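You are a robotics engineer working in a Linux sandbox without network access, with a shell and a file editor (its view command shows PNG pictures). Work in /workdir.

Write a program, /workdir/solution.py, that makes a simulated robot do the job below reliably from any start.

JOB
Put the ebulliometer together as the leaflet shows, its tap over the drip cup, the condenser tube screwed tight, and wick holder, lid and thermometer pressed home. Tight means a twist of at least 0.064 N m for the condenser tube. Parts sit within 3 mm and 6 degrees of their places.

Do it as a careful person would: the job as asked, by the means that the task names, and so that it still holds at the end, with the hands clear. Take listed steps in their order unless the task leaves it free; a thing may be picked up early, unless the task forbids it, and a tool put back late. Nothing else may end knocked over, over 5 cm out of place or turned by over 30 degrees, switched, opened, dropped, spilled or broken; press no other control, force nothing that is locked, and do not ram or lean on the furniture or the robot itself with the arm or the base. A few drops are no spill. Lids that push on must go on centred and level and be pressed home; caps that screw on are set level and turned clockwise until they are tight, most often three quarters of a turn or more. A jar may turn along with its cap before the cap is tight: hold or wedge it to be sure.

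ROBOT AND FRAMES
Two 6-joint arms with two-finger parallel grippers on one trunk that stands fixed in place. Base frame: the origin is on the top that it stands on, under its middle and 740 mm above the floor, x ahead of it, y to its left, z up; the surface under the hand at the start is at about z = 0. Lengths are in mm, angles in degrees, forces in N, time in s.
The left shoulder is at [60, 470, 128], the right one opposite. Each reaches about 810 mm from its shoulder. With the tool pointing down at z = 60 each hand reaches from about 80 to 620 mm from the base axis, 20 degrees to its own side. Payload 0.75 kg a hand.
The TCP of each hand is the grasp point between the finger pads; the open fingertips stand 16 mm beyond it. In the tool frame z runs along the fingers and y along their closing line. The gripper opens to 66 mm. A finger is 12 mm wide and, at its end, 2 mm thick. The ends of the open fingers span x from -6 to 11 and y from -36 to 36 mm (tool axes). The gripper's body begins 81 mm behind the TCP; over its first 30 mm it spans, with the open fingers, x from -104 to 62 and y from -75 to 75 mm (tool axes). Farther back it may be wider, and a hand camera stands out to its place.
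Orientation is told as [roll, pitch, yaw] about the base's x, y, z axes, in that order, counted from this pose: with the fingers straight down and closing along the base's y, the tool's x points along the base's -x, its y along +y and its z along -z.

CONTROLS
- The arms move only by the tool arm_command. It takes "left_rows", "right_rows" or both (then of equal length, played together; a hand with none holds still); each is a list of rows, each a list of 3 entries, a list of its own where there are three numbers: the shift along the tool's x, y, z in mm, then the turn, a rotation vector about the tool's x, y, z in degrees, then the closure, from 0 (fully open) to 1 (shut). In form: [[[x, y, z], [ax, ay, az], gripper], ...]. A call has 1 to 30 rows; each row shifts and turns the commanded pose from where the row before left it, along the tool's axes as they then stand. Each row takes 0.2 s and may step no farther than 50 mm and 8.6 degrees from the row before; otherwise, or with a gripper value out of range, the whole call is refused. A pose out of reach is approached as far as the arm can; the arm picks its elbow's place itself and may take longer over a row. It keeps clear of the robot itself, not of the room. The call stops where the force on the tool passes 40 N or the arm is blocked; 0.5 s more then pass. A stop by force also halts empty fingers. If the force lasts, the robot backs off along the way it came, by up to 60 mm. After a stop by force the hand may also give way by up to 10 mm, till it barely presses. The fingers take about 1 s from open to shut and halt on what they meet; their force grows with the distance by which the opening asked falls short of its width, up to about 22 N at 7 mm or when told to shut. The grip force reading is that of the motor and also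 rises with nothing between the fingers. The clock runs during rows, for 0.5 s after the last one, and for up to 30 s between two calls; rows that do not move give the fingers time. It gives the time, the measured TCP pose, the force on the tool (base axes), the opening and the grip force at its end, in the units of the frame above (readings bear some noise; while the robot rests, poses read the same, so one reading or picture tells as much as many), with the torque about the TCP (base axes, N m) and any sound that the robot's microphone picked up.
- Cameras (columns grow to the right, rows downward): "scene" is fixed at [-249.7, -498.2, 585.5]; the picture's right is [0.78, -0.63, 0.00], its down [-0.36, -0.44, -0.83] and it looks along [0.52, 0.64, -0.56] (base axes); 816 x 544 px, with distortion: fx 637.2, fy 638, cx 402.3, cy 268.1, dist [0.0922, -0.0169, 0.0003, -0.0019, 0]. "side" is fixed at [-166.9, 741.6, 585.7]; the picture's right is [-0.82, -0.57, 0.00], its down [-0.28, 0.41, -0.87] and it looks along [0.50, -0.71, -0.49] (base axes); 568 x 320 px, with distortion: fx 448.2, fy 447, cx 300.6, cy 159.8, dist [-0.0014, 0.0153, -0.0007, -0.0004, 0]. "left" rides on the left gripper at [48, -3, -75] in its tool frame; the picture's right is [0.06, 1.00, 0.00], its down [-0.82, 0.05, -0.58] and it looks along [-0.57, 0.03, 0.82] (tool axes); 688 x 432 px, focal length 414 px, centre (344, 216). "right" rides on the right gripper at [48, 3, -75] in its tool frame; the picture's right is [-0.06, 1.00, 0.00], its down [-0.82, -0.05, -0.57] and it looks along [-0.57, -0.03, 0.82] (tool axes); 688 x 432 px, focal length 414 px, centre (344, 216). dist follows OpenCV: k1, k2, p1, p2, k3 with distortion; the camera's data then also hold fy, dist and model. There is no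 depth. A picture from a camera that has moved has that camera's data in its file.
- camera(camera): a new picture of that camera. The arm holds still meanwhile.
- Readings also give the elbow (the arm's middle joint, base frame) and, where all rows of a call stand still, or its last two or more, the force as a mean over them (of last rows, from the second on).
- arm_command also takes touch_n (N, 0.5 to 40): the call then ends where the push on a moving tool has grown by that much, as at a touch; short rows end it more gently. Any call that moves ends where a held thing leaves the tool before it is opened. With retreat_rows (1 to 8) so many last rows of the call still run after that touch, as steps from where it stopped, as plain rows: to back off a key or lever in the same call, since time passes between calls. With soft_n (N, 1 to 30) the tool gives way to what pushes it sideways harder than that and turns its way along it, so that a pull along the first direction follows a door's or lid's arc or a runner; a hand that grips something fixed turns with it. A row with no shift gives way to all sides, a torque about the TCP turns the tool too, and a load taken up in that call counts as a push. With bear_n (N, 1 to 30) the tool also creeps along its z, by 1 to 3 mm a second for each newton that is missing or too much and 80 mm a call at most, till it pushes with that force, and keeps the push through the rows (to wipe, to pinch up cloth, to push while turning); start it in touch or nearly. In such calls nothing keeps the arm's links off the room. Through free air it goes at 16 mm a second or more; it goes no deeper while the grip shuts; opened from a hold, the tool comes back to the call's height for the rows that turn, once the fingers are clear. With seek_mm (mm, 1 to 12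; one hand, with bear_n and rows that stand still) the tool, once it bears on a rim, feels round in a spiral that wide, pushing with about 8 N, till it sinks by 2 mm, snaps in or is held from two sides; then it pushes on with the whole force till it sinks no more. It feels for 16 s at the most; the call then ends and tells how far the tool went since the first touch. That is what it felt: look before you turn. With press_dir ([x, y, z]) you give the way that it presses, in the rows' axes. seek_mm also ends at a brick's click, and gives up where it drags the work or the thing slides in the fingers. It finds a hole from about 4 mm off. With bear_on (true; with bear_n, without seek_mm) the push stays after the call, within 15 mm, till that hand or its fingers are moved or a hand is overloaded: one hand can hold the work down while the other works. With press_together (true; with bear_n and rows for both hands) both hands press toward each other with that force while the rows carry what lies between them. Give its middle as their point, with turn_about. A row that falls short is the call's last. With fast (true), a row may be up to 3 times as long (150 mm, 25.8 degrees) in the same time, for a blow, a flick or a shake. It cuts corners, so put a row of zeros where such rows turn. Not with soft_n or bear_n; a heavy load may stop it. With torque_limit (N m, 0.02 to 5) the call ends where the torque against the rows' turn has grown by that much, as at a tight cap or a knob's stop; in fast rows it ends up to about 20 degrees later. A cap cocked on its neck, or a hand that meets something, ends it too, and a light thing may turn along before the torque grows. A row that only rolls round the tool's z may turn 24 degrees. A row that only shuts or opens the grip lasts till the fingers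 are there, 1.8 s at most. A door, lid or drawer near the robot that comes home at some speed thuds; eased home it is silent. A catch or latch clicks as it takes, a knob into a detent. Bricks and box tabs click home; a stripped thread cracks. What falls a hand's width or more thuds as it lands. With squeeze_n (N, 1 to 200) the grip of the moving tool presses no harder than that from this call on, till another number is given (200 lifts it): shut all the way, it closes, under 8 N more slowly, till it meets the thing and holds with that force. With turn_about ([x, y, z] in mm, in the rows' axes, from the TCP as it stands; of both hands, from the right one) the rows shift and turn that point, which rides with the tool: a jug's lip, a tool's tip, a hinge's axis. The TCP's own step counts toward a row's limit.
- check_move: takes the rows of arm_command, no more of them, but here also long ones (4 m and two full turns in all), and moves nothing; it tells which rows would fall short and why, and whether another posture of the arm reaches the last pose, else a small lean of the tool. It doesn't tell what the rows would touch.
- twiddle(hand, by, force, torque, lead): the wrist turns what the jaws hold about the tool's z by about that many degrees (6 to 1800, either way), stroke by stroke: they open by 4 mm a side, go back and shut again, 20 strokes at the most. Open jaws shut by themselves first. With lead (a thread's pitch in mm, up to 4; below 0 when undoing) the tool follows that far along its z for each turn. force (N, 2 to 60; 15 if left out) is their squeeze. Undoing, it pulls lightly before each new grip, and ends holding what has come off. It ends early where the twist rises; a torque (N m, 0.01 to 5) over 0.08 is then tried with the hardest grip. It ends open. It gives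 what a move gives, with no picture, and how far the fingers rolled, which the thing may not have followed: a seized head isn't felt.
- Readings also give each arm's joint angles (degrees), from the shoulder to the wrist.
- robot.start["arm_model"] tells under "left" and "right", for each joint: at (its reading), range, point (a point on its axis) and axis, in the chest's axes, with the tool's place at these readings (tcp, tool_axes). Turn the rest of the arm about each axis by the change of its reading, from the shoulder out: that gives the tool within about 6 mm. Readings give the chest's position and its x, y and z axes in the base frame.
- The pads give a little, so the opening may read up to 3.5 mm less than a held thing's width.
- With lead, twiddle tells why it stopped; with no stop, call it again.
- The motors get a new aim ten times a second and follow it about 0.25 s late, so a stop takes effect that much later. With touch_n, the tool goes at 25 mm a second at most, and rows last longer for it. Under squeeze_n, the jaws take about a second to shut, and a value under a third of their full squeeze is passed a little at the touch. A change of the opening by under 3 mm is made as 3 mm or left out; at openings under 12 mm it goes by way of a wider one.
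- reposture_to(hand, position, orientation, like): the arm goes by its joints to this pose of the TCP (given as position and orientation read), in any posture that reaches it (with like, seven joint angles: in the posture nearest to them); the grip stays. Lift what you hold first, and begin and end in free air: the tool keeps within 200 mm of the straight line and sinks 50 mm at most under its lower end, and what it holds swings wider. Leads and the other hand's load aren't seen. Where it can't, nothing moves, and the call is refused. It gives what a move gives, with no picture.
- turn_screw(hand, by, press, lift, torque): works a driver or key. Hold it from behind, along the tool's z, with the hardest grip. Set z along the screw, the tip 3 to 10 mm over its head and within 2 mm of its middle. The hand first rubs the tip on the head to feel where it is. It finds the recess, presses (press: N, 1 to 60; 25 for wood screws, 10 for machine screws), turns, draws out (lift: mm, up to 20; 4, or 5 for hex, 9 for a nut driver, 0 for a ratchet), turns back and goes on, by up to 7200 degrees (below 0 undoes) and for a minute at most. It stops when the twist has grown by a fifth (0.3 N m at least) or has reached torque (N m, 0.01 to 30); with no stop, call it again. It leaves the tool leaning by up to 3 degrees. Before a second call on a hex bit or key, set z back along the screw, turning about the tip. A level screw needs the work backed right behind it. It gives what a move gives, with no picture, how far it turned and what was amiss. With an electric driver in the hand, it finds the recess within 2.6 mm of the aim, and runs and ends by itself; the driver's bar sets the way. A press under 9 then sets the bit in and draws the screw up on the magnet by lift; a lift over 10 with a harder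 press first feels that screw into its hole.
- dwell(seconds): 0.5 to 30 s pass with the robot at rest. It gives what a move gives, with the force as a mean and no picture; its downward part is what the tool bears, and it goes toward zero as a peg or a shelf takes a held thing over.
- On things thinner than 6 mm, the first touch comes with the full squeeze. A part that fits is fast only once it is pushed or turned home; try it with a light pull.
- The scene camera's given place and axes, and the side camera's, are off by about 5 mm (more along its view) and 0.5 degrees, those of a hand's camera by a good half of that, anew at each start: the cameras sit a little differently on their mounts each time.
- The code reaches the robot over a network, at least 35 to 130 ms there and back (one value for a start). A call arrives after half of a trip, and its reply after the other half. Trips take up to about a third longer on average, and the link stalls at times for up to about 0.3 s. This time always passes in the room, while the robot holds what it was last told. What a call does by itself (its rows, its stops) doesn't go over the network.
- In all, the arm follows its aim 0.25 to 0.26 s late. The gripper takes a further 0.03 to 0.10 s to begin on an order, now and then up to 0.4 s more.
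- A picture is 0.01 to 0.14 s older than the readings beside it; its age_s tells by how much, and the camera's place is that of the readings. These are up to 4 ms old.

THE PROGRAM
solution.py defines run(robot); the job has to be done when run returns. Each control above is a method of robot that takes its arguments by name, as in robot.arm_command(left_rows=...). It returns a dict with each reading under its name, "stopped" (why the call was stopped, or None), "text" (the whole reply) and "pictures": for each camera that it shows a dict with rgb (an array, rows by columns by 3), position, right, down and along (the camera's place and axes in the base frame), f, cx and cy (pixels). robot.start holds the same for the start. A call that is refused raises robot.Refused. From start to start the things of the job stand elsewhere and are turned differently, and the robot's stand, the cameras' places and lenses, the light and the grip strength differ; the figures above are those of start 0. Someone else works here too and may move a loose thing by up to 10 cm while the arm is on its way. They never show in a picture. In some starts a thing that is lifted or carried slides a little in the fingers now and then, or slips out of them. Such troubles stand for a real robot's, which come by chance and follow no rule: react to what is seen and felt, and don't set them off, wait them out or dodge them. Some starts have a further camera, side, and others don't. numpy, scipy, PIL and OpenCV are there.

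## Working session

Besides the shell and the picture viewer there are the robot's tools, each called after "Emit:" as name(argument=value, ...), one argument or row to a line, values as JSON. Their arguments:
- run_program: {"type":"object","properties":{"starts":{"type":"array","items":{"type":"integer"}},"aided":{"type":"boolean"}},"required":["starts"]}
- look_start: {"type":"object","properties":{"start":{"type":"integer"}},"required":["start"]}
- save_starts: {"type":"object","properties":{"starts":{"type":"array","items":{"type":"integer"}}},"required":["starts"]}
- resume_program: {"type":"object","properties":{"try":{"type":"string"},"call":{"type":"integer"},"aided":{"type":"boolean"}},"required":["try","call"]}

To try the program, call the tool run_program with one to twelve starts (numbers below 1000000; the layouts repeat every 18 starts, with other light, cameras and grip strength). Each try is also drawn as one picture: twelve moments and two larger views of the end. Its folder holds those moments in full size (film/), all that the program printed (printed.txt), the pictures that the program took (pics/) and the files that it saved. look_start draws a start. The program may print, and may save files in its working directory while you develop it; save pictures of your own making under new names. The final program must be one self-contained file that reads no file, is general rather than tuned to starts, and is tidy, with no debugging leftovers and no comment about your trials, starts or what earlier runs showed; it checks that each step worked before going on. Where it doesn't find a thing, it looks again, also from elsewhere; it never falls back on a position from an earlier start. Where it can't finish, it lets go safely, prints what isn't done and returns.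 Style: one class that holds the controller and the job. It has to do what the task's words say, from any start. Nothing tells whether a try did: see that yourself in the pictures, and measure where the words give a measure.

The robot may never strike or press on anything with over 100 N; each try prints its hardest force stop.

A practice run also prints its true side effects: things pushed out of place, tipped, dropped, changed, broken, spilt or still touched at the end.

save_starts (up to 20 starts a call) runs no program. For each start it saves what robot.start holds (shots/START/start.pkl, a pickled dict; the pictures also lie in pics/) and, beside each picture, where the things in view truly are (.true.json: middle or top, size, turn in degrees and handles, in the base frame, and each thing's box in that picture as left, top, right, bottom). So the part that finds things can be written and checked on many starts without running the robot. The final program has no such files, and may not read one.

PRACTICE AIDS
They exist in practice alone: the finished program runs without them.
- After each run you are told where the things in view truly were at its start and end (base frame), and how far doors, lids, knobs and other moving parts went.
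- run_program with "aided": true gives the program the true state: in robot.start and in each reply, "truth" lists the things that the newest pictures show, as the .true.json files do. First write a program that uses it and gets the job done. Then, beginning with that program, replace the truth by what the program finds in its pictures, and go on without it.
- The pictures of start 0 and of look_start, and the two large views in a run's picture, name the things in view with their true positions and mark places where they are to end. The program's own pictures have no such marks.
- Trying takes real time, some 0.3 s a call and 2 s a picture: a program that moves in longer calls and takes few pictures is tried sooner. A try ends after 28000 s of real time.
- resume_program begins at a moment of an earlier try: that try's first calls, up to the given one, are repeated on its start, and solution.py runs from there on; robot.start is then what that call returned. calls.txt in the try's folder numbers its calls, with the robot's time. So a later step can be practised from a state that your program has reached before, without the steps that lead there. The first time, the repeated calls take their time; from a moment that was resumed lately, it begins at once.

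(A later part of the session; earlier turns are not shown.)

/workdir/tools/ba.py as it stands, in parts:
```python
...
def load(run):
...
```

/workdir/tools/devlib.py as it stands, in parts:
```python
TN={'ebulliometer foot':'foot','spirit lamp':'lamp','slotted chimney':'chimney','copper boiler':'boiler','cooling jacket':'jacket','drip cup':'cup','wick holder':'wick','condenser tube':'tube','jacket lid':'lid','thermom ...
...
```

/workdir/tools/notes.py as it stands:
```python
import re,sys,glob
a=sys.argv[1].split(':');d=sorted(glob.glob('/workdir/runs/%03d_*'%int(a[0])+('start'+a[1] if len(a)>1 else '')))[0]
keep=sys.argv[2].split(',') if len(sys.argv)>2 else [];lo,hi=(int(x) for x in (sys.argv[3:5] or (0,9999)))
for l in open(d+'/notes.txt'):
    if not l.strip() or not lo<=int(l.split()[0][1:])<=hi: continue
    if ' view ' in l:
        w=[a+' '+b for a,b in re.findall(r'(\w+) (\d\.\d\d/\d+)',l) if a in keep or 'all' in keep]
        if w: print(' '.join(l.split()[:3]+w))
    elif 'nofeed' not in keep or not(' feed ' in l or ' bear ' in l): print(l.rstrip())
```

Emit:
run_program(
  starts=[0,2,5,6,7,8,9,10,11,12,13,14],
  aided=true,
)

```text
start 0: the program ran to its end; ended at 904 s after 596 calls; force stops 0; side effects: none; picture: runs/017_start0/film.png
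truly, at the start (base frame, mm): ebulliometer foot middle [296.0, 75.0, 13.0], turned -175.0 degrees; spirit lamp middle [57.0, 181.0, 17.0], turned 129.0 degrees; slotted chimney middle [184.0, 220.0, 38.0], turned 87.0 degrees; copper boiler middle [430.0, 406.0, 47.0], turned 84.0 degrees; cooling jacket middle [424.0, -185.0, 31.0], turned 99.0 degrees; drip cup middle [170.0, 126.0, 19.0], turned -131.0 degrees; wick holder middle [297.0, -74.0, 38.0], turned -87.0 degrees; condenser tube middle [300.0, -139.0, 74.0], turned -87.0 degrees; jacket lid middle [150.0, -221.0, 7.0], turned -138.0 degrees; thermometer middle [304.0, -204.0, 105.0], turned -87.0 degrees; thermometer holder middle [300.0, -139.0, 17.0], turned -87.0 degrees; ebulliometer leaflet middle [518.0, 74.0, 133.0], turned -87.0 degrees
truly, at the end (base frame, mm): ebulliometer foot middle [296.0, 75.0, 13.0], turned -175.0 degrees; spirit lamp middle [296.0, 56.0, 32.0], turned -63.0 degrees; slotted chimney middle [298.0, 53.0, 53.0], turned -176.0 degrees; copper boiler middle [296.0, 70.0, 119.0], turned -175.0 degrees; cooling jacket middle [311.0, 55.0, 204.0], turned 47.0 degrees; drip cup middle [292.0, 117.0, 34.0], turned -96.0 degrees; wick holder middle [296.0, 56.0, 53.0], turned -23.0 degrees; condenser tube middle [311.0, 54.0, 199.0], turned 23.0 degrees; jacket lid middle [311.0, 55.0, 234.0], turned -84.0 degrees; thermometer middle [280.0, 51.0, 236.0], turned 35.0 degrees
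lost set()
Trying again: the lid is not where it was.
The ebulliometer is assembled.

start 2: the program ran to its end; ended at 949 s after 625 calls; force stops 0; side effects: none; picture: runs/017_start2/film.png
truly, at the start (base frame, mm): ebulliometer foot middle [268.0, 20.0, 13.0], turned 107.0 degrees; spirit lamp middle [69.0, 301.0, 17.0], turned 177.0 degrees; slotted chimney middle [422.0, 172.0, 38.0], turned -158.0 degrees; copper boiler middle [287.0, 284.0, 47.0], turned 26.0 degrees; cooling jacket middle [360.0, -239.0, 31.0], turned 179.0 degrees; drip cup middle [54.0, 71.0, 19.0], turned -73.0 degrees; wick holder middle [269.0, -177.0, 38.0], turned -80.0 degrees; condenser tube middle [280.0, -241.0, 74.0], turned -80.0 degrees; jacket lid middle [59.0, -190.0, 7.0], turned -15.0 degrees; thermometer middle [292.0, -305.0, 105.0], turned -80.0 degrees; thermometer holder middle [280.0, -241.0, 17.0], turned -80.0 degrees; ebulliometer leaflet middle [584.0, -80.0, 133.0], turned -91.0 degrees
truly, at the end (base frame, mm): ebulliometer foot middle [268.0, 20.0, 13.0], turned 107.0 degrees; spirit lamp middle [249.0, 13.0, 32.0], turned -6.0 degrees; slotted chimney middle [249.0, 15.0, 53.0], turned 108.0 degrees; copper boiler middle [266.0, 21.0, 119.0], turned 107.0 degrees; cooling jacket middle [254.0, 4.0, 204.0], turned -42.0 degrees; drip cup middle [309.0, 30.0, 34.0], turned -32.0 degrees; wick holder middle [249.0, 13.0, 53.0], turned -39.0 degrees; condenser tube middle [254.0, 4.0, 199.0], turned 77.0 degrees; jacket lid middle [254.0, 4.0, 234.0], turned -124.0 degrees; thermometer middle [245.0, 35.0, 236.0], turned 47.0 degrees; thermometer holder middle [280.0, -242.0, 17.0], turned -80.0 degrees
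lost set()
Trying again: the fingers do not hold the lamp.
The ebulliometer is assembled.

start 5: the program ran to its end; ended at 958 s after 607 calls; force stops 0; side effects: none; picture: runs/017_start5/film.png
truly, at the start (base frame, mm): ebulliometer foot middle [201.0, 195.0, 13.0], turned -144.0 degrees; spirit lamp middle [162.0, -1.0, 17.0], turned -122.0 degrees; slotted chimney middle [382.0, 187.0, 38.0], turned -94.0 degrees; copper boiler middle [366.0, 303.0, 47.0], turned -90.0 degrees; cooling jacket middle [386.0, 43.0, 31.0], turned 161.0 degrees; drip cup middle [279.0, 340.0, 19.0], turned 14.0 degrees; wick holder middle [355.0, -49.0, 38.0], turned -108.0 degrees; condenser tube middle [335.0, -110.0, 74.0], turned -108.0 degrees; jacket lid middle [159.0, -236.0, 7.0], turned 103.0 degrees; thermometer middle [315.0, -172.0, 105.0], turned -108.0 degrees; thermometer holder middle [335.0, -110.0, 17.0], turned -108.0 degrees; ebulliometer leaflet middle [598.0, 204.0, 133.0], turned -92.0 degrees
truly, at the end (base frame, mm): ebulliometer foot middle [201.0, 195.0, 13.0], turned -144.0 degrees; spirit lamp middle [212.0, 179.0, 32.0], turned 34.0 degrees; slotted chimney middle [154.0, 57.0, 28.0], turned 91.0 degrees; copper boiler middle [86.0, 43.0, 38.0], turned 88.0 degrees; cooling jacket middle [-124.0, 92.0, 18.0], turned -90.0 degrees; drip cup middle [176.0, 228.0, 34.0], turned 126.0 degrees; wick holder middle [212.0, 179.0, 53.0], turned -158.0 degrees; condenser tube middle [6.0, 53.0, 18.0], turned 88.0 degrees; jacket lid middle [-154.0, 93.0, 18.0], turned 89.0 degrees; thermometer middle [314.0, -169.0, 105.0], turned -108.0 degrees
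lost set()
Trying again: the thermometer or its seat does not show.
Trying again: the thermometer or its seat does not show.
Trying again: the thermometer or its seat does not show.
Trying again: the right arm finds no free way.
Trying again: the right arm finds no free way.
Not done: fitting the thermometer.

start 6: the program ran to its end; ended at 1054 s after 809 calls; force stops 1, the hardest at 40 N; side effects: none; picture: runs/017_start6/film.png
truly, at the start (base frame, mm): ebulliometer foot middle [295.0, 37.0, 13.0], turned -137.0 degrees; spirit lamp middle [423.0, 199.0, 17.0], turned 101.0 degrees; slotted chimney middle [246.0, 241.0, 38.0], turned -15.0 degrees; copper boiler middle [255.0, 372.0, 47.0], turned 102.0 degrees; cooling jacket middle [81.0, -23.0, 31.0], turned -88.0 degrees; drip cup middle [136.0, 275.0, 19.0], turned -112.0 degrees; wick holder middle [280.0, -117.0, 38.0], turned -104.0 degrees; condenser tube middle [264.0, -180.0, 74.0], turned -104.0 degrees; jacket lid middle [461.0, -220.0, 7.0], turned 84.0 degrees; thermometer middle [248.0, -243.0, 105.0], turned -104.0 degrees; thermometer holder middle [264.0, -180.0, 17.0], turned -104.0 degrees; ebulliometer leaflet middle [619.0, 125.0, 133.0], turned -82.0 degrees
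truly, at the end (base frame, mm): ebulliometer foot middle [295.0, 37.0, 13.0], turned -137.0 degrees; spirit lamp middle [310.0, 21.0, 32.0], turned 11.0 degrees; slotted chimney middle [246.0, 241.0, 38.0], turned -15.0 degrees; copper boiler middle [255.0, 372.0, 47.0], turned 102.0 degrees; cooling jacket middle [81.0, -23.0, 31.0], turned -88.0 degrees; drip cup middle [267.0, 68.0, 34.0], turned 94.0 degrees; wick holder middle [310.0, 21.0, 53.0], turned 32.0 degrees; condenser tube middle [263.0, -183.0, 74.0], turned -104.0 degrees; jacket lid middle [461.0, -220.0, 7.0], turned 84.0 degrees; thermometer middle [247.0, -245.0, 105.0], turned -104.0 degrees; thermometer holder middle [263.0, -182.0, 17.0], turned -104.0 degrees
lost set()
Trying again: the cup is not where it was.
Trying again: the wick is not in its seat.
Trying again: the wick does not go in.
Trying again: the wick does not go in.
Trying again: the wick does not go in.
Trying again: the wick does not go in.
Not done: fitting the wick, fitting the chimney, fitting the boiler, fitting the tube, screwing the tube tight, fitting the jacket, fitting the lid, fitting the thermometer.

start 7: the program ran to its end; ended at 867 s after 561 calls; force stops 0; side effects: none; picture: runs/017_start7/film.png
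truly, at the start (base frame, mm): ebulliometer foot middle [291.0, -119.0, 13.0], turned 55.0 degrees; spirit lamp middle [258.0, 271.0, 17.0], turned 46.0 degrees; slotted chimney middle [111.0, 23.0, 38.0], turned 50.0 degrees; copper boiler middle [274.0, 51.0, 47.0], turned 5.0 degrees; cooling jacket middle [97.0, -179.0, 31.0], turned 28.0 degrees; drip cup middle [354.0, 120.0, 19.0], turned -27.0 degrees; wick holder middle [390.0, -298.0, 38.0], turned -86.0 degrees; condenser tube middle [394.0, -363.0, 74.0], turned -86.0 degrees; jacket lid middle [73.0, -106.0, 7.0], turned 126.0 degrees; thermometer middle [399.0, -428.0, 105.0], turned -86.0 degrees; thermometer holder middle [394.0, -363.0, 17.0], turned -86.0 degrees; ebulliometer leaflet middle [583.0, -83.0, 133.0], turned -80.0 degrees
truly, at the end (base frame, mm): ebulliometer foot middle [291.0, -119.0, 13.0], turned 55.0 degrees; spirit lamp middle [277.0, -108.0, 32.0], turned -76.0 degrees; slotted chimney middle [275.0, -107.0, 53.0], turned 55.0 degrees; copper boiler middle [290.0, -115.0, 119.0], turned 56.0 degrees; cooling jacket middle [269.0, -116.0, 204.0], turned -52.0 degrees; drip cup middle [326.0, -144.0, 34.0], turned 25.0 degrees; condenser tube middle [269.0, -117.0, 199.0], turned 87.0 degrees; jacket lid middle [269.0, -116.0, 234.0], turned 4.0 degrees; thermometer middle [287.0, -90.0, 236.0], turned -64.0 degrees; thermometer holder middle [394.0, -363.0, 17.0], turned -86.0 degrees
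lost set()
The ebulliometer is assembled.

start 8: the program ran to its end; ended at 836 s after 555 calls; force stops 0; side effects: none; picture: runs/017_start8/film.png
truly, at the start (base frame, mm): ebulliometer foot middle [208.0, -5.0, 13.0], turned -133.0 degrees; spirit lamp middle [394.0, 98.0, 17.0], turned 54.0 degrees; slotted chimney middle [83.0, 255.0, 38.0], turned -33.0 degrees; copper boiler middle [372.0, 250.0, 47.0], turned -84.0 degrees; cooling jacket middle [38.0, -261.0, 31.0], turned 50.0 degrees; drip cup middle [230.0, 344.0, 19.0], turned -46.0 degrees; wick holder middle [357.0, -116.0, 38.0], turned -71.0 degrees; condenser tube middle [379.0, -177.0, 74.0], turned -71.0 degrees; jacket lid middle [261.0, -240.0, 7.0], turned 69.0 degrees; thermometer middle [401.0, -238.0, 105.0], turned -71.0 degrees; thermometer holder middle [379.0, -177.0, 17.0], turned -71.0 degrees; ebulliometer leaflet middle [572.0, 0.0, 133.0], turned -83.0 degrees
truly, at the end (base frame, mm): ebulliometer foot middle [208.0, -5.0, 13.0], turned -133.0 degrees; spirit lamp middle [223.0, -18.0, 32.0], turned -21.0 degrees; slotted chimney middle [222.0, -19.0, 53.0], turned -132.0 degrees; copper boiler middle [208.0, -8.0, 119.0], turned -132.0 degrees; cooling jacket middle [230.0, -9.0, 204.0], turned -86.0 degrees; drip cup middle [178.0, 23.0, 34.0], turned -147.0 degrees; wick holder middle [223.0, -18.0, 53.0], turned 65.0 degrees; condenser tube middle [229.0, -10.0, 199.0], turned 64.0 degrees; jacket lid middle [230.0, -9.0, 234.0], turned 171.0 degrees; thermometer middle [209.0, -35.0, 236.0], turned 62.0 degrees
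lost set()
The ebulliometer is assembled.

start 9: the program ran to its end; ended at 921 s after 592 calls; force stops 0; side effects: none; picture: runs/017_start9/film.png
truly, at the start (base frame, mm): ebulliometer foot middle [203.0, -34.0, 13.0], turned 110.0 degrees; spirit lamp middle [54.0, -184.0, 17.0], turned -1.0 degrees; slotted chimney middle [256.0, 244.0, 38.0], turned -171.0 degrees; copper boiler middle [377.0, 271.0, 47.0], turned 18.0 degrees; cooling jacket middle [214.0, -244.0, 31.0], turned 128.0 degrees; drip cup middle [165.0, 331.0, 19.0], turned 82.0 degrees; wick holder middle [416.0, -60.0, 38.0], turned -108.0 degrees; condenser tube middle [396.0, -122.0, 74.0], turned -108.0 degrees; jacket lid middle [118.0, 105.0, 7.0], turned 73.0 degrees; thermometer middle [376.0, -184.0, 105.0], turned -108.0 degrees; thermometer holder middle [396.0, -122.0, 17.0], turned -108.0 degrees; ebulliometer leaflet middle [572.0, -83.0, 133.0], turned -87.0 degrees
truly, at the end (base frame, mm): ebulliometer foot middle [203.0, -34.0, 13.0], turned 110.0 degrees; spirit lamp middle [185.0, -42.0, 32.0], turned -62.0 degrees; slotted chimney middle [185.0, -39.0, 53.0], turned 108.0 degrees; copper boiler middle [201.0, -32.0, 119.0], turned 110.0 degrees; cooling jacket middle [190.0, -50.0, 204.0], turned -99.0 degrees; drip cup middle [244.0, -20.0, 34.0], turned -85.0 degrees; wick holder middle [185.0, -42.0, 53.0], turned 173.0 degrees; condenser tube middle [190.0, -50.0, 199.0], turned 34.0 degrees; jacket lid middle [190.0, -50.0, 234.0], turned 157.0 degrees; thermometer middle [180.0, -21.0, 236.0], turned -100.0 degrees
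lost set()
Trying again: the way leads out of reach.
The ebulliometer is assembled.

start 10: the program ran to its end; ended at 630 s after 436 calls; force stops 0; side effects: none; picture: runs/017_start10/film.png
truly, at the start (base frame, mm): ebulliometer foot middle [209.0, -12.0, 13.0], turned -78.0 degrees; spirit lamp middle [139.0, -154.0, 17.0], turned -45.0 degrees; slotted chimney middle [206.0, 252.0, 38.0], turned -92.0 degrees; copper boiler middle [361.0, 270.0, 47.0], turned 107.0 degrees; cooling jacket middle [296.0, -211.0, 31.0], turned -161.0 degrees; drip cup middle [397.0, 169.0, 19.0], turned -96.0 degrees; wick holder middle [405.0, -125.0, 38.0], turned -101.0 degrees; condenser tube middle [393.0, -189.0, 74.0], turned -101.0 degrees; jacket lid middle [346.0, -35.0, 7.0], turned -87.0 degrees; thermometer middle [381.0, -252.0, 105.0], turned -101.0 degrees; thermometer holder middle [393.0, -189.0, 17.0], turned -101.0 degrees; ebulliometer leaflet middle [565.0, 62.0, 133.0], turned -94.0 degrees
truly, at the end (base frame, mm): ebulliometer foot middle [209.0, -12.0, 13.0], turned -78.0 degrees; spirit lamp middle [228.0, -8.0, 32.0], turned -129.0 degrees; slotted chimney middle [206.0, 252.0, 38.0], turned -92.0 degrees; copper boiler middle [361.0, 270.0, 47.0], turned 107.0 degrees; cooling jacket middle [296.0, -211.0, 31.0], turned -161.0 degrees; drip cup middle [169.0, -21.0, 34.0], turned 172.0 degrees; wick holder middle [228.0, -8.0, 53.0], turned 56.0 degrees; condenser tube middle [392.0, -190.0, 74.0], turned -100.0 degrees; jacket lid middle [346.0, -35.0, 7.0], turned -87.0 degrees; thermometer middle [380.0, -254.0, 105.0], turned -100.0 degrees
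lost set()
Trying again: the wick is not in its seat.
Trying again: the wick does not go in.
Trying again: the wick or its seat does not show.
Trying again: the wick or its seat does not show.
Trying again: the wick or its seat does not show.
Not done: fitting the wick, fitting the chimney, fitting the boiler, fitting the tube, screwing the tube tight, fitting the jacket, fitting the lid, fitting the thermometer.

start 11: the program ran to its end; ended at 816 s after 558 calls; force stops 0; side effects: none; picture: runs/017_start11/film.png
truly, at the start (base frame, mm): ebulliometer foot middle [345.0, 61.0, 13.0], turned -177.0 degrees; spirit lamp middle [426.0, 327.0, 17.0], turned 154.0 degrees; slotted chimney middle [187.0, 166.0, 38.0], turned -133.0 degrees; copper boiler middle [349.0, 279.0, 47.0], turned -172.0 degrees; cooling jacket middle [199.0, -37.0, 31.0], turned 147.0 degrees; drip cup middle [257.0, 287.0, 19.0], turned -86.0 degrees; wick holder middle [447.0, -102.0, 38.0], turned -108.0 degrees; condenser tube middle [427.0, -164.0, 74.0], turned -108.0 degrees; jacket lid middle [128.0, -145.0, 7.0], turned -25.0 degrees; thermometer middle [407.0, -226.0, 105.0], turned -108.0 degrees; thermometer holder middle [427.0, -164.0, 17.0], turned -108.0 degrees; ebulliometer leaflet middle [626.0, 197.0, 133.0], turned -82.0 degrees
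truly, at the end (base frame, mm): ebulliometer foot middle [345.0, 61.0, 13.0], turned -177.0 degrees; spirit lamp middle [345.0, 41.0, 32.0], turned -153.0 degrees; slotted chimney middle [345.0, 41.0, 53.0], turned -179.0 degrees; copper boiler middle [344.0, 59.0, 119.0], turned 179.0 degrees; cooling jacket middle [357.0, 41.0, 204.0], turned 117.0 degrees; drip cup middle [344.0, 103.0, 34.0], turned 3.0 degrees; wick holder middle [345.0, 41.0, 53.0], turned -43.0 degrees; condenser tube middle [357.0, 42.0, 199.0], turned -70.0 degrees; jacket lid middle [357.0, 41.0, 234.0], turned -93.0 degrees; thermometer middle [326.0, 42.0, 236.0], turned 6.0 degrees
lost set()
The ebulliometer is assembled.

start 12: the program ran to its end; ended at 864 s after 572 calls; force stops 0; side effects: none; picture: runs/017_start12/film.png
truly, at the start (base frame, mm): ebulliometer foot middle [200.0, -97.0, 13.0], turned 67.0 degrees; spirit lamp middle [416.0, -88.0, 17.0], turned 21.0 degrees; slotted chimney middle [468.0, 84.0, 38.0], turned -94.0 degrees; copper boiler middle [381.0, 231.0, 47.0], turned -132.0 degrees; cooling jacket middle [332.0, 59.0, 31.0], turned -29.0 degrees; drip cup middle [268.0, 110.0, 19.0], turned 2.0 degrees; wick holder middle [280.0, -265.0, 38.0], turned -70.0 degrees; condenser tube middle [302.0, -327.0, 74.0], turned -70.0 degrees; jacket lid middle [462.0, -179.0, 7.0], turned 124.0 degrees; thermometer middle [324.0, -388.0, 105.0], turned -70.0 degrees; thermometer holder middle [302.0, -327.0, 17.0], turned -70.0 degrees; ebulliometer leaflet middle [634.0, -69.0, 133.0], turned -85.0 degrees
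truly, at the end (base frame, mm): ebulliometer foot middle [200.0, -97.0, 13.0], turned 67.0 degrees; spirit lamp middle [184.0, -90.0, 32.0], turned -32.0 degrees; slotted chimney middle [183.0, -90.0, 53.0], turned 65.0 degrees; copper boiler middle [200.0, -97.0, 119.0], turned 68.0 degrees; cooling jacket middle [180.0, -103.0, 204.0], turned -135.0 degrees; drip cup middle [239.0, -114.0, 34.0], turned -68.0 degrees; wick holder middle [183.0, -90.0, 53.0], turned 112.0 degrees; condenser tube middle [179.0, -103.0, 199.0], turned 99.0 degrees; jacket lid middle [180.0, -103.0, 234.0], turned -135.0 degrees; thermometer middle [191.0, -73.0, 236.0], turned 98.0 degrees; thermometer holder middle [302.0, -327.0, 17.0], turned -70.0 degrees
lost set()
The ebulliometer is assembled.

start 13: the program ran to its end; ended at 1000 s after 803 calls; force stops 1, the hardest at 41 N; side effects: none; picture: runs/017_start13/film.png
truly, at the start (base frame, mm): ebulliometer foot middle [181.0, -122.0, 13.0], turned 73.0 degrees; spirit lamp middle [163.0, 40.0, 17.0], turned -149.0 degrees; slotted chimney middle [214.0, 261.0, 38.0], turned 157.0 degrees; copper boiler middle [374.0, 17.0, 47.0], turned -165.0 degrees; cooling jacket middle [227.0, -448.0, 31.0], turned 134.0 degrees; drip cup middle [458.0, 177.0, 19.0], turned 153.0 degrees; wick holder middle [384.0, -194.0, 38.0], turned -106.0 degrees; condenser tube middle [366.0, -257.0, 74.0], turned -106.0 degrees; jacket lid middle [288.0, 6.0, 7.0], turned -109.0 degrees; thermometer middle [348.0, -319.0, 105.0], turned -106.0 degrees; thermometer holder middle [366.0, -257.0, 17.0], turned -106.0 degrees; ebulliometer leaflet middle [632.0, -149.0, 133.0], turned -100.0 degrees
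truly, at the end (base frame, mm): ebulliometer foot middle [182.0, -122.0, 13.0], turned 73.0 degrees; spirit lamp middle [162.0, -115.0, 32.0], turned -66.0 degrees; slotted chimney middle [214.0, 261.0, 38.0], turned 157.0 degrees; copper boiler middle [374.0, 17.0, 47.0], turned -165.0 degrees; cooling jacket middle [227.0, -448.0, 31.0], turned 134.0 degrees; drip cup middle [223.0, -134.0, 34.0], turned -167.0 degrees; wick holder middle [162.0, -115.0, 53.0], turned 89.0 degrees; condenser tube middle [365.0, -259.0, 74.0], turned -106.0 degrees; jacket lid middle [288.0, 6.0, 7.0], turned -109.0 degrees; thermometer middle [348.0, -322.0, 105.0], turned -106.0 degrees; thermometer holder middle [365.0, -259.0, 17.0], turned -106.0 degrees
lost set()
Trying again: the wick is not in its seat.
Trying again: the wick does not go in.
Trying again: the wick does not go in.
Trying again: the wick does not go in.
Trying again: the wick does not go in.
Not done: fitting the wick, fitting the chimney, fitting the boiler, fitting the tube, screwing the tube tight, fitting the jacket, fitting the lid, fitting the thermometer.

start 14: the program ran to its end; ended at 886 s after 597 calls; force stops 0; side effects: none; picture: runs/017_start14/film.png
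truly, at the start (base frame, mm): ebulliometer foot middle [267.0, -84.0, 13.0], turned -179.0 degrees; spirit lamp middle [184.0, 40.0, 17.0], turned -154.0 degrees; slotted chimney middle [107.0, 211.0, 38.0], turned -150.0 degrees; copper boiler middle [332.0, 178.0, 47.0], turned -139.0 degrees; cooling jacket middle [116.0, -231.0, 31.0], turned 41.0 degrees; drip cup middle [441.0, 178.0, 19.0], turned 105.0 degrees; wick holder middle [418.0, -213.0, 38.0], turned -116.0 degrees; condenser tube middle [390.0, -272.0, 74.0], turned -116.0 degrees; jacket lid middle [273.0, -267.0, 7.0], turned 78.0 degrees; thermometer middle [361.0, -330.0, 105.0], turned -116.0 degrees; thermometer holder middle [390.0, -272.0, 17.0], turned -116.0 degrees; ebulliometer leaflet middle [644.0, 12.0, 133.0], turned -85.0 degrees
truly, at the end (base frame, mm): ebulliometer foot middle [267.0, -84.0, 13.0], turned -179.0 degrees; spirit lamp middle [266.0, -104.0, 32.0], turned -120.0 degrees; slotted chimney middle [267.0, -103.0, 53.0], turned -179.0 degrees; copper boiler middle [265.0, -85.0, 119.0], turned -176.0 degrees; cooling jacket middle [280.0, -101.0, 204.0], turned 131.0 degrees; drip cup middle [266.0, -43.0, 34.0], turned 102.0 degrees; wick holder middle [266.0, -103.0, 53.0], turned 61.0 degrees; condenser tube middle [279.0, -101.0, 199.0], turned -56.0 degrees; jacket lid middle [280.0, -101.0, 234.0], turned 171.0 degrees; thermometer middle [248.0, -103.0, 236.0], turned 18.0 degrees; thermometer holder middle [389.0, -272.0, 17.0], turned -116.0 degrees
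lost set()
Trying again: the fingers do not hold the chimney.
The ebulliometer is assembled.
```

```bash
cd /workdir && for k in 0 2 5 6 9 10 13 14; do echo "== $k"; head -1 runs/017_start$k/notes.txt; grep -n -m3 "TROUBLE\|STOP [^N]" runs/017_start$k/notes.txt | cut -c1-170; done; python3 tools/notes.py 17:5 nofeed 440 620 | cut -c1-170 | head -40
```

```text
== 0
#0 survey foot 4 rack 3 leaf 3 boil 3 chim 4 cup 4 jack 4 lamp 4 lid 3 tube 4 ther 3 wick 4
199:#391 STOP stopped in row 3 (left hand): the torque grew by the amount asked; the commanded pose is now the measured one HEARD None
259:#475 937s TROUBLE  the lid is not where it was
== 2
#0 survey foot 7 rack 7 leaf 10 boil 11 chim 12 cup 7 jack 8 lamp 8 lid 6 tube 7 ther 7 wick 7
6:#69 STOP stopped in row 5 (left hand): the held thing left the tool; the commanded pose is now the measured one HEARD None
7:#69 199s TROUBLE  the fingers do not hold the lamp
200:#419 STOP stopped in row 3 (left hand): the torque grew by the amount asked; the commanded pose is now the measured one HEARD None
== 5
#0 survey foot 2 rack 3 leaf 3 boil 2 chim 2 cup 2 jack 2 lamp 2 lid 3 tube 3 ther 3 wick 3
195:#386 STOP stopped in row 3 (left hand): the torque grew by the amount asked; the commanded pose is now the measured one HEARD None
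291:#539 1036s TROUBLE  the thermometer or its seat does not show
298:#560 1092s TROUBLE  the thermometer or its seat does not show
== 6
#0 survey foot 0 rack 0 leaf 2 boil 2 chim 2 cup 2 jack 1 lamp 2 lid 2 tube 0 ther 1 wick 1
35:#105 302s TROUBLE  the cup is not where it was
97:#209 527s TROUBLE  the wick is not in its seat
222:#365 STOP stopped in row 3 (left hand): the force on the tool passed its limit at 40 N (the readings are from after the stop); the commanded pose is now the measured 
== 9
#0 survey foot 5 rack 6 leaf 7 boil 9 chim 8 cup 9 jack 4 lamp 4 lid 6 tube 6 ther 6 wick 6
121:#242 634s TROUBLE  the way leads out of reach
221:#422 STOP stopped in row 4 (right hand): the torque grew by the amount asked; the commanded pose is now the measured one HEARD None
== 10
#0 survey foot 6 rack 5 leaf 5 boil 7 chim 8 cup 6 jack 6 lamp 6 lid 6 tube 6 ther 6 wick 5
96:#206 519s TROUBLE  the wick is not in its seat
224:#364 831s TROUBLE  the wick does not go in
230:#378 869s TROUBLE  the wick or its seat does not show
== 13
#0 survey foot 3 rack 4 leaf 2 boil 2 chim 2 cup 1 jack 4 lamp 3 lid 2 tube 3 ther 3 wick 3
100:#211 527s TROUBLE  the wick is not in its seat
211:#350 772s TROUBLE  the wick does not go in
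242:#393 STOP stopped in row 3 (right hand): the force on the tool passed its limit at 41 N (the readings are from after the stop); the commanded pose is now the measured
== 14
#0 survey foot 6 rack 5 leaf 10 boil 7 chim 6 cup 7 jack 5 lamp 7 lid 6 tube 6 ther 6 wick 7
97:#214 527s TROUBLE  the fingers do not hold the chimney
195:#412 STOP stopped in row 3 (right hand): the torque grew by the amount asked; the commanded pose is now the measured one HEARD None
#450 896s fed jacket w[ 1.6 -1.2 -0.2] a[0.1 0.4 0. ] sd 1.02 T[ 1.  -1.  -0.3] tilt 1 yaw -5 F[-0.8 -2.3  8.5] gap 35.0
#462 914s released jacket w[ 0.6 -0.1 -0.6] a[-0.2  0.3  0. ] sd 0.71 T[ 0.  -1.  -0.3] tilt 0 yaw -5
#462 CHECKPOINT ['foot', 'lamp', 'cup', 'wick', 'chimney', 'boiler', 'tube', 'jacket']
#462 914s plan lid left lean 45 price 7.9 way [  0.   0. -55.]
#483 947s arrived lid w[ 0.3  1.5 60.5] a[ 0.2 -0.1  0. ] sd 1.17 T[ 1.   2.  59.7] tilt 1 yaw -141 F[ 1.8 -1.1  1.8] gap 42.2
#494 964s hover lid w[-1.   0.7 21.6] a[ 0.1 -0.3  0. ] sd 0.73 T[-1.   1.  21.7] tilt 0 yaw -141 F[ 2.4 -0.7  0.3] gap 42.2
#504 977s fed lid w[ 2.1 -0.6  0.9] a[ 0.7 -0.8  0. ] sd 1.06 T[ 1.  -1.   0.7] tilt 1 yaw -140 F[-1.6  1.5  8. ] gap 42.2
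#505 STOP None HEARD snap
#506 979s pressed lid w[ 1.1 -0.2  0.2] a[-0.1 -0.7  0. ] sd 1.14 T[ 1.   0.  -0.3] tilt 1 yaw -140 F[ 1.8 -0.1 12.7] gap 42.2
#516 995s released lid w[-0.1 -0.2  0.2] a[-0.1 -0.1  0. ] sd 0.72 T[ 0.   0.  -0.3] tilt 0 yaw -140
#516 CHECKPOINT ['foot', 'lamp', 'cup', 'wick', 'chimney', 'boiler', 'tube', 'jacket', 'lid']
#516 995s plan thermometer right lean 60 price 2.3 way [  0.   0. -55.]
#539 1036s TROUBLE  the thermometer or its seat does not show
#545 STOP None HEARD thud
#560 1092s TROUBLE  the thermometer or its seat does not show
#580 1138s TROUBLE  the thermometer or its seat does not show
#587 1155s TROUBLE  the right arm finds no free way
#587 1155s TROUBLE  the right arm finds no free way
```

View /workdir/runs/017_start5/film.png

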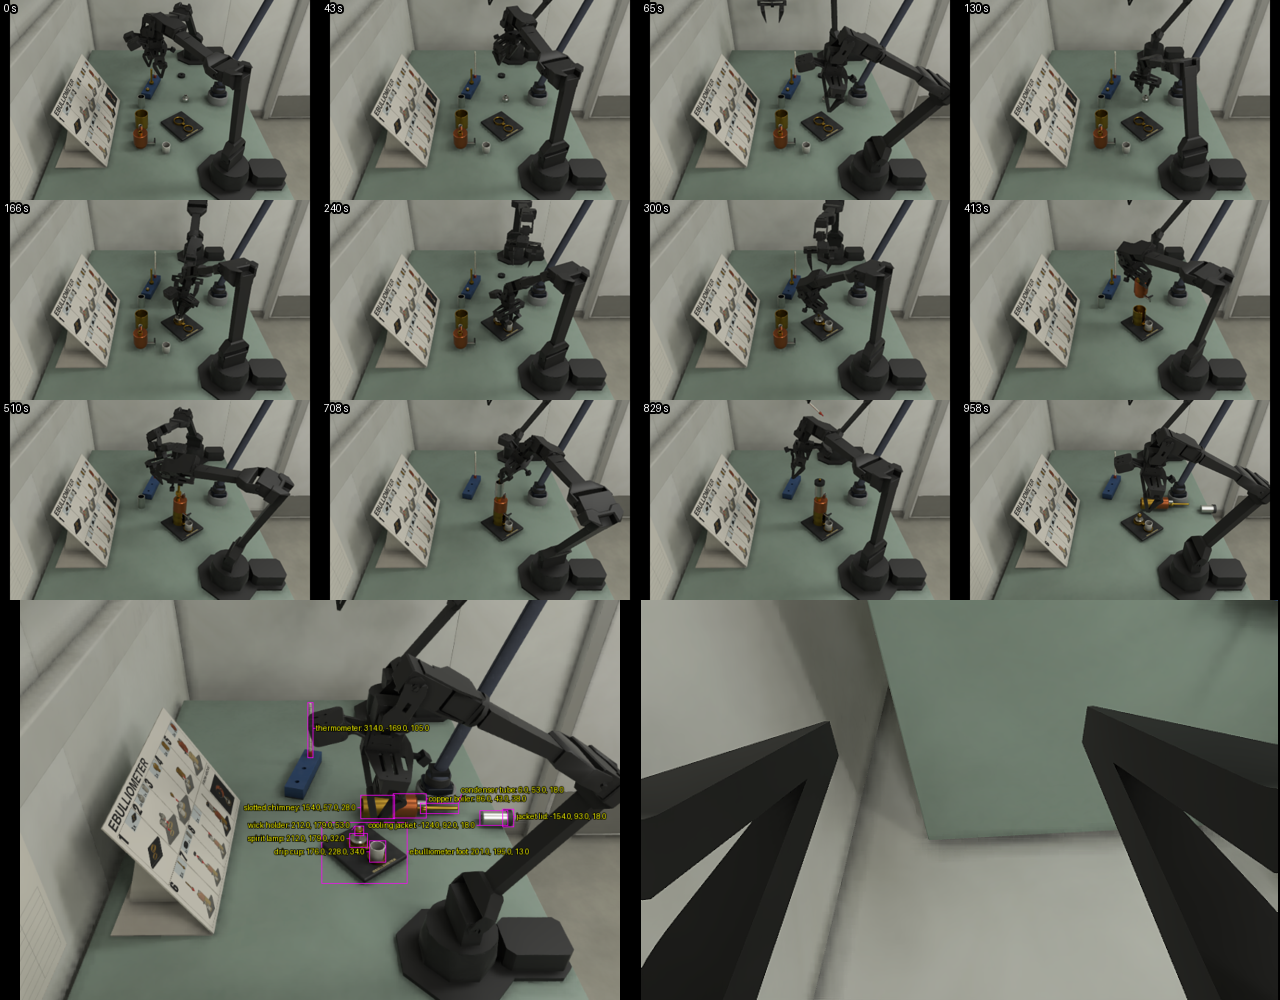

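```bash
cd /workdir && export OMP_NUM_THREADS=1 && python3 tools/notes.py 17:5 ther,boil 516 540 | cut -c1-170; python3 tools/notes.py 17:6 wick,nofeed 160 212 | cut -c1-170;  python3 tools/notes.py 17:10 wick,nofeed 190 208 | cut -c1-170;  python3 tools/notes.py 17:13 wick,nofeed 190 212 | cut -c1-170; python3 tools/zoom.py 17:6 wick 7 210 22 175 180 187 196 199 205 209
```

```text
#516 view r boil 0.83/101
#516 995s released lid w[-0.1 -0.2  0.2] a[-0.1 -0.1  0. ] sd 0.72 T[ 0.   0.  -0.3] tilt 0 yaw -140
#516 CHECKPOINT ['foot', 'lamp', 'cup', 'wick', 'chimney', 'boiler', 'tube', 'jacket', 'lid']
#516 995s plan thermometer right lean 60 price 2.3 way [  0.   0. -55.]
#520 view r boil 0.56/202 ther 0.76/50
#525 view r boil 0.54/106 ther 0.85/57
#531 view r ther 0.75/39
#533 view l boil 0.78/227 ther 0.28/91
#535 view l boil 0.80/229 ther 0.19/90
#537 view l boil 0.71/232 ther 0.20/106
#539 view l boil 0.79/235 ther 0.21/95
#539 1036s TROUBLE  the thermometer or its seat does not show
#162 view r wick 0.80/63
#167 view r wick 0.74/63
#173 view r wick 0.59/51
#175 view l wick 0.39/67
#175 457s arrived wick w[ 3.4  1.  46.3] a[4.6 1.1 0. ] sd 1.17 T[ 3.  2. 44.] tilt 3 yaw 18 F[ 0.2 -0.2  2.2] gap 17.4
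#177 view l wick 0.55/65
#180 view l wick 0.52/39
#182 view l wick 0.48/49
#184 view l wick 0.48/63
#186 view l wick 0.43/67
#186 488s hover wick w[-1.6  2.2 19.3] a[-1.7 -1.   0. ] sd 0.75 T[-2.  3. 17.] tilt 7 yaw 19 F[-1.6 -3.8  0.2] gap 17.4
#196 view l wick 0.46/53
#196 502s fed wick w[-0.6  1.3  3.6] a[0.2 0.3 0. ] sd 1.64 T[0. 1. 1.] tilt 6 yaw 19 F[0.4 1.7 8.3] gap 17.4
#197 STOP None HEARD snap
#198 view l wick 0.60/53
#198 505s pressed wick w[ 0.4 -0.3  1.5] a[-7.4 -4.1  0. ] sd 1.32 T[0. 1. 0.] tilt 6 yaw 19 F[1.  2.8 9.8] gap 17.4
#204 view l wick 0.72/64
#206 view l wick 0.58/64
#209 view l wick 0.83/66
#209 527s released wick w[-0.4 -0.7  1.3] a[-8.9 -1.1  0. ] sd 0.79 T[0. 1. 0.] tilt 6 yaw 19
#209 527s TROUBLE  the wick is not in its seat
#209 527s plan wick left lean 15 price 0.8 way [  0.   0. -55.]
#212 view l wick 0.80/65
#191 view l wick 0.63/23
#191 487s fed wick w[0.2 0.7 3.7] a[-0.8 -0.1  0. ] sd 1.04 T[0. 0. 4.] tilt 3 yaw 179 F[-0.9 -2.6 11.4] gap 17.4
#192 STOP None HEARD snap
#193 view l wick 0.81/21
#193 491s pressed wick w[-0.3 -0.6  0.6] a[-1.2  0.1  0. ] sd 1.20 T[-1.  0.  0.] tilt 3 yaw -180 F[2.  3.2 8.4] gap 17.4
#199 view l wick 0.72/61
#202 view l wick 0.80/60
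#204 view l wick 0.79/64
#206 view l wick 0.77/64
#206 519s released wick w[ 0.3 -1.4  0.8] a[-6.  -1.4  0. ] sd 0.78 T[0. 0. 0.] tilt 3 yaw 179
#206 519s TROUBLE  the wick is not in its seat
#206 519s plan wick right lean 15 price 0.7 way [  0.   0. -55.]
#192 view l wick 0.51/19
#192 491s fed wick w[-0.7  0.1  4.9] a[0.8 1.  0. ] sd 1.05 T[-1.  0.  4.] tilt 4 yaw 156 F[-0.4 -2.5  9.5] gap 17.5
#194 STOP None HEARD snap
#195 view l wick 0.70/17
#195 497s pressed wick w[-0.5 -1.9 -0.1] a[1.6 0.8 0. ] sd 1.21 T[-1.  0.  0.] tilt 4 yaw 157 F[-0.3  3.   9.6] gap 17.5
#201 view l wick 0.61/61
#204 view l wick 0.72/55
#206 view l wick 0.77/61
#208 view l wick 0.79/61
#211 view l wick 0.53/61
#211 527s released wick w[ 0.5 -1.7  0.1] a[4.5 2.3 0. ] sd 0.75 T[0. 0. 0.] tilt 3 yaw 158
#211 527s TROUBLE  the wick is not in its seat
#211 527s plan wick right lean 0 price 0.5 way [  0.   0. -55.]
```

View /workdir/view/a.png

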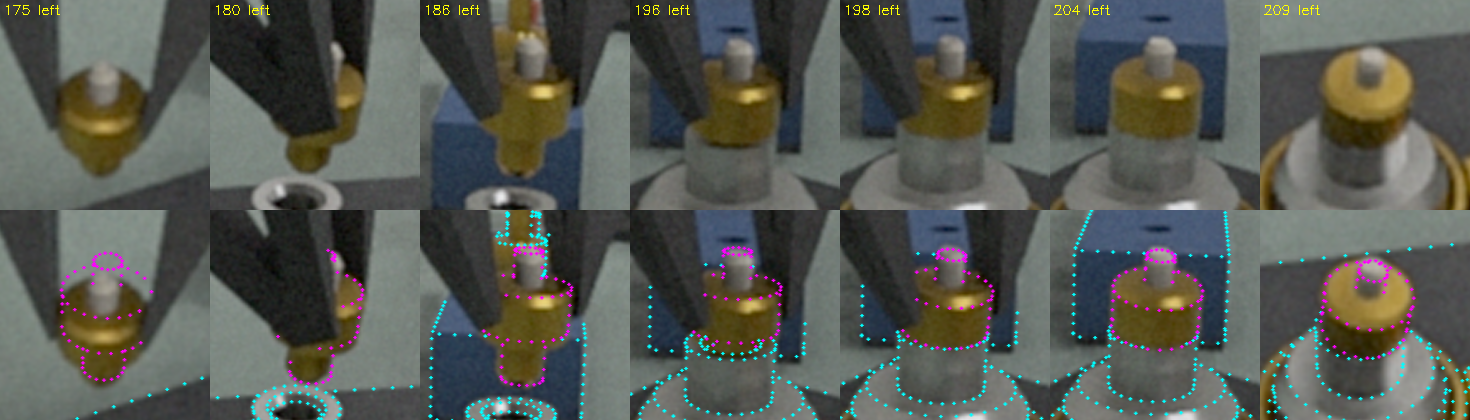

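```bash
cd /workdir && export OMP_NUM_THREADS=1 && cat > tools/trace.py <<'EOF'
# trace.py run name from to : true pose of a thing whenever it changes
import sys,pickle,glob
exec(open('tools/devlib.py').read().split('\n')[0])
a=sys.argv[1].split(':');d=sorted(glob.glob('/workdir/runs/%03d_*'%int(a[0])+('start'+a[1] if len(a)>1 else '')))[0]
L=pickle.load(open(d+'/log.pkl','rb'));last=None;out=[]
for i,(k,x,r) in enumerate(L):
    if not int(sys.argv[3])<=i<=int(sys.argv[4]): continue
    for t in r.get('truth') or []:
        if TN.get(t['name'])==sys.argv[2]:
            s=(t['tilt'],*t['foot_top_z'],*(t['centre'][:2] if len(sys.argv)>5 else []))
            if s!=last: out.append('#%d '%i+'/'.join('%g'%v for v in s))
            last=s;tt=t
print(' '.join(out))
if len(sys.argv)>6: print(tt)
EOF
python3 tools/trace.py 17:6 wick 160 209 1 1; python3 tools/trace.py 17:6 wick 209 400 | cut -c1-600; for k in 0 2 5 6 7 8 9 10 11 12 13 14; do echo $k $(grep -h "plan wick" runs/017_start$k/notes.txt | head -1 | cut -d' ' -f5-7) $(grep -h "arrived wick\|hover wick\|fed wick\|released wick" runs/017_start$k/notes.txt | head -4| grep -o "tilt [0-9]*" | cut -d' ' -f2) "|" $(for n in lamp cup chimney boiler tube jacket lid thermometer; do grep -h "released $n" runs/017_start$k/notes.txt | tail -1 | grep -o "T\[.*tilt [0-9]*" | tr -s ' ' | sed 's/ tilt //;s/\.\]/]/;s/\. / /g;s/T//'; done); done
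```

```text
#160 0/23/52/280/-117 #168 1/23/52/279/-118 #169 0/62/91/280/-122 #170 0/111/140/280/-122 #171 2/142/172/309/22 #172 3/83/113/313/25 #174 3/82/112/313/25 #176 7/55/87/308/25 #181 7/55/87/308/26 #187 6/48/80/312/22 #188 5/47/78/309/24 #189 5/46/77/309/24 #191 5/44/75/309/23 #192 5/41/73/309/23 #193 5/41/72/309/23 #194 6/40/72/309/24 #195 6/39/71/310/24 #197 6/38/69/310/24 #199 6/38/69/309/24 #200 6/38/69/310/25 #201 6/38/69/310/24
{'name': 'wick holder', 'centre': [310.0, 24.0, 53.0], 'size': [19.0, 19.0, 29.0], 'yaw': 43.0, 'tilt': 6, 'foot_top_z': [38.0, 69.0]}
#209 6/38/69 #222 5/38/69 #223 4/73/104 #224 2/81/111 #226 2/82/112 #228 2/64/94 #230 2/63/93 #231 1/63/92 #233 1/62/92 #234 1/62/91 #236 1/61/91 #239 1/61/90 #241 1/58/87 #242 1/55/84 #243 1/53/82 #244 1/51/81 #245 1/48/78 #246 1/46/76 #247 1/42/72 #248 1/39/69 #249 1/39/68 #250 1/38/68 #252 0/38/67 #253 1/38/67 #256 0/38/67 #257 1/38/67 #260 1/38/68 #261 1/63/93 #262 3/74/104 #264 3/75/106 #265 3/76/106 #267 3/77/107 #269 3/77/108 #270 3/78/108 #272 3/79/109 #274 4/79/110 #275 3/77/108 #276 3/75/105 #277 3/71/101 #278 3/68/99 #279 3/65/96 #280 3/61/92 #281 3/57/88 #282 3/56/86 #283 3/53/83 #
0 right lean 30 1 3 0 0 | [ 1.3 -1.1 0.3]0 [-0.3 0.2 0.3]0 [-0.7 -1.1 0 ]0 [-1.1 1 -0.1]0 [ 0.4 -0.5 5.4]0 [ 0 0 -0.3]0 [ 0 0 -0.3]0 [ 1.4 -0.4 0.4]1
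2 right lean 30 1 6 3 1 | [ 0.1 -2.2 0.3]0 [ 0.8 -2.3 0.3]0 [1.1 0.8 0 ]0 [ 1.5 0.9 -0.1]0 [-0.6 0.7 5.4]0 [-1 1 -0.3]0 [ 0 0 -0.3]0 [0.8 0.8 0.4]1
5 left lean 30 1 6 0 0 | [0.2 0.2 0.3]0 [-0.3 -1 0.3]0 [ 0.2 -1.8 0 ]0 [ 0.2 1.4 -0.1]0 [0.5 0.1 5.4]0 [ 0 -1 -0.3]0 [ 0 0 -0.3]0
6 right lean 30 3 7 6 6 | [1.4 0.6 0.3]0 [0.6 0.3 0.3]0
7 right lean 30 1 6 0 0 | [ 1.4 -1.5 0.3]0 [ 0.6 -0.9 0.3]0 [1.4 0.5 0 ]0 [ 0.2 1 -0.1]0 [0.4 0.5 5.4]0 [ 0 1 -0.3]0 [ 0 0 -0.3]0 [ 0.5 -0.3 0.4]1
8 right lean 30 1 6 3 2 | [-0.6 -0.4 0.3]0 [ 0.7 -0.6 0.3]0 [ 0.4 -1.4 0 ]0 [ 0.4 -0.6 -0.1]0 [-0.3 0.5 5.4]0 [ 0 1 -0.3]0 [ 0 0 -0.3]0 [ 1.1 -1.5 0.4]1
9 left lean 30 2 6 1 0 | [-0.2 -0.2 0.3]0 [ 1.5 -0.4 0.3]0 [0.8 0.8 0 ]0 [ 0 0.2 -0.1]0 [ 0.8 -0.2 5.4]0 [ 0 0 -0.3]0 [ 0 0 -0.3]0 [ 1.5 -1 0.4]1
10 right lean 30 2 7 3 3 | [-0.6 1.8 0.3]0 [ 1.1 -0.3 0.3]0
11 right lean 30 1 4 1 0 | [-0 -2 0.3]0 [1.2 0.1 0.3]0 [ 1 -2 0]0 [-0.1 -1 -0.1]0 [0.8 0.1 5.4]0 [ 0 -1 -0.3]0 [ 0 0 -0.3]0 [ 1.3 -0.3 0.4]1
12 right lean 30 1 4 1 1 | [-0.6 -1.8 0.3]0 [ 0.3 -0.6 0.3]0 [0.4 0.2 0 ]0 [ 1.5 -0.1 -0.1]0 [-0.3 0.3 5.4]0 [ 1 0 -0.3]0 [ 0 0 -0.3]0 [-0.4 0 0.4]1
13 right lean 30 2 6 4 3 | [1.1 2.2 0.3]0 [1.8 0.3 0.3]0
14 right lean 30 2 6 2 2 | [-2.3 -0 0.3]0 [-0.3 -1 0.3]0 [-0.3 1 0 ]0 [ 1.3 -1 -0.1]0 [-0.3 -0.2 5.4]0 [ 1 1 -0.3]0 [ 0 0 -0.3]0 [0.8 0.3 0.4]1
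```

```bash
cd /workdir && export OMP_NUM_THREADS=1 && python3 tools/zoom.py 17:6 wick 4 380 19 162 167 173 204 && cp view/a.png view/b.png && python3 tools/zoom.py 17:5 thermometer:60 5 300 80 531 533 535 537 539
```

```text
(no output)
```

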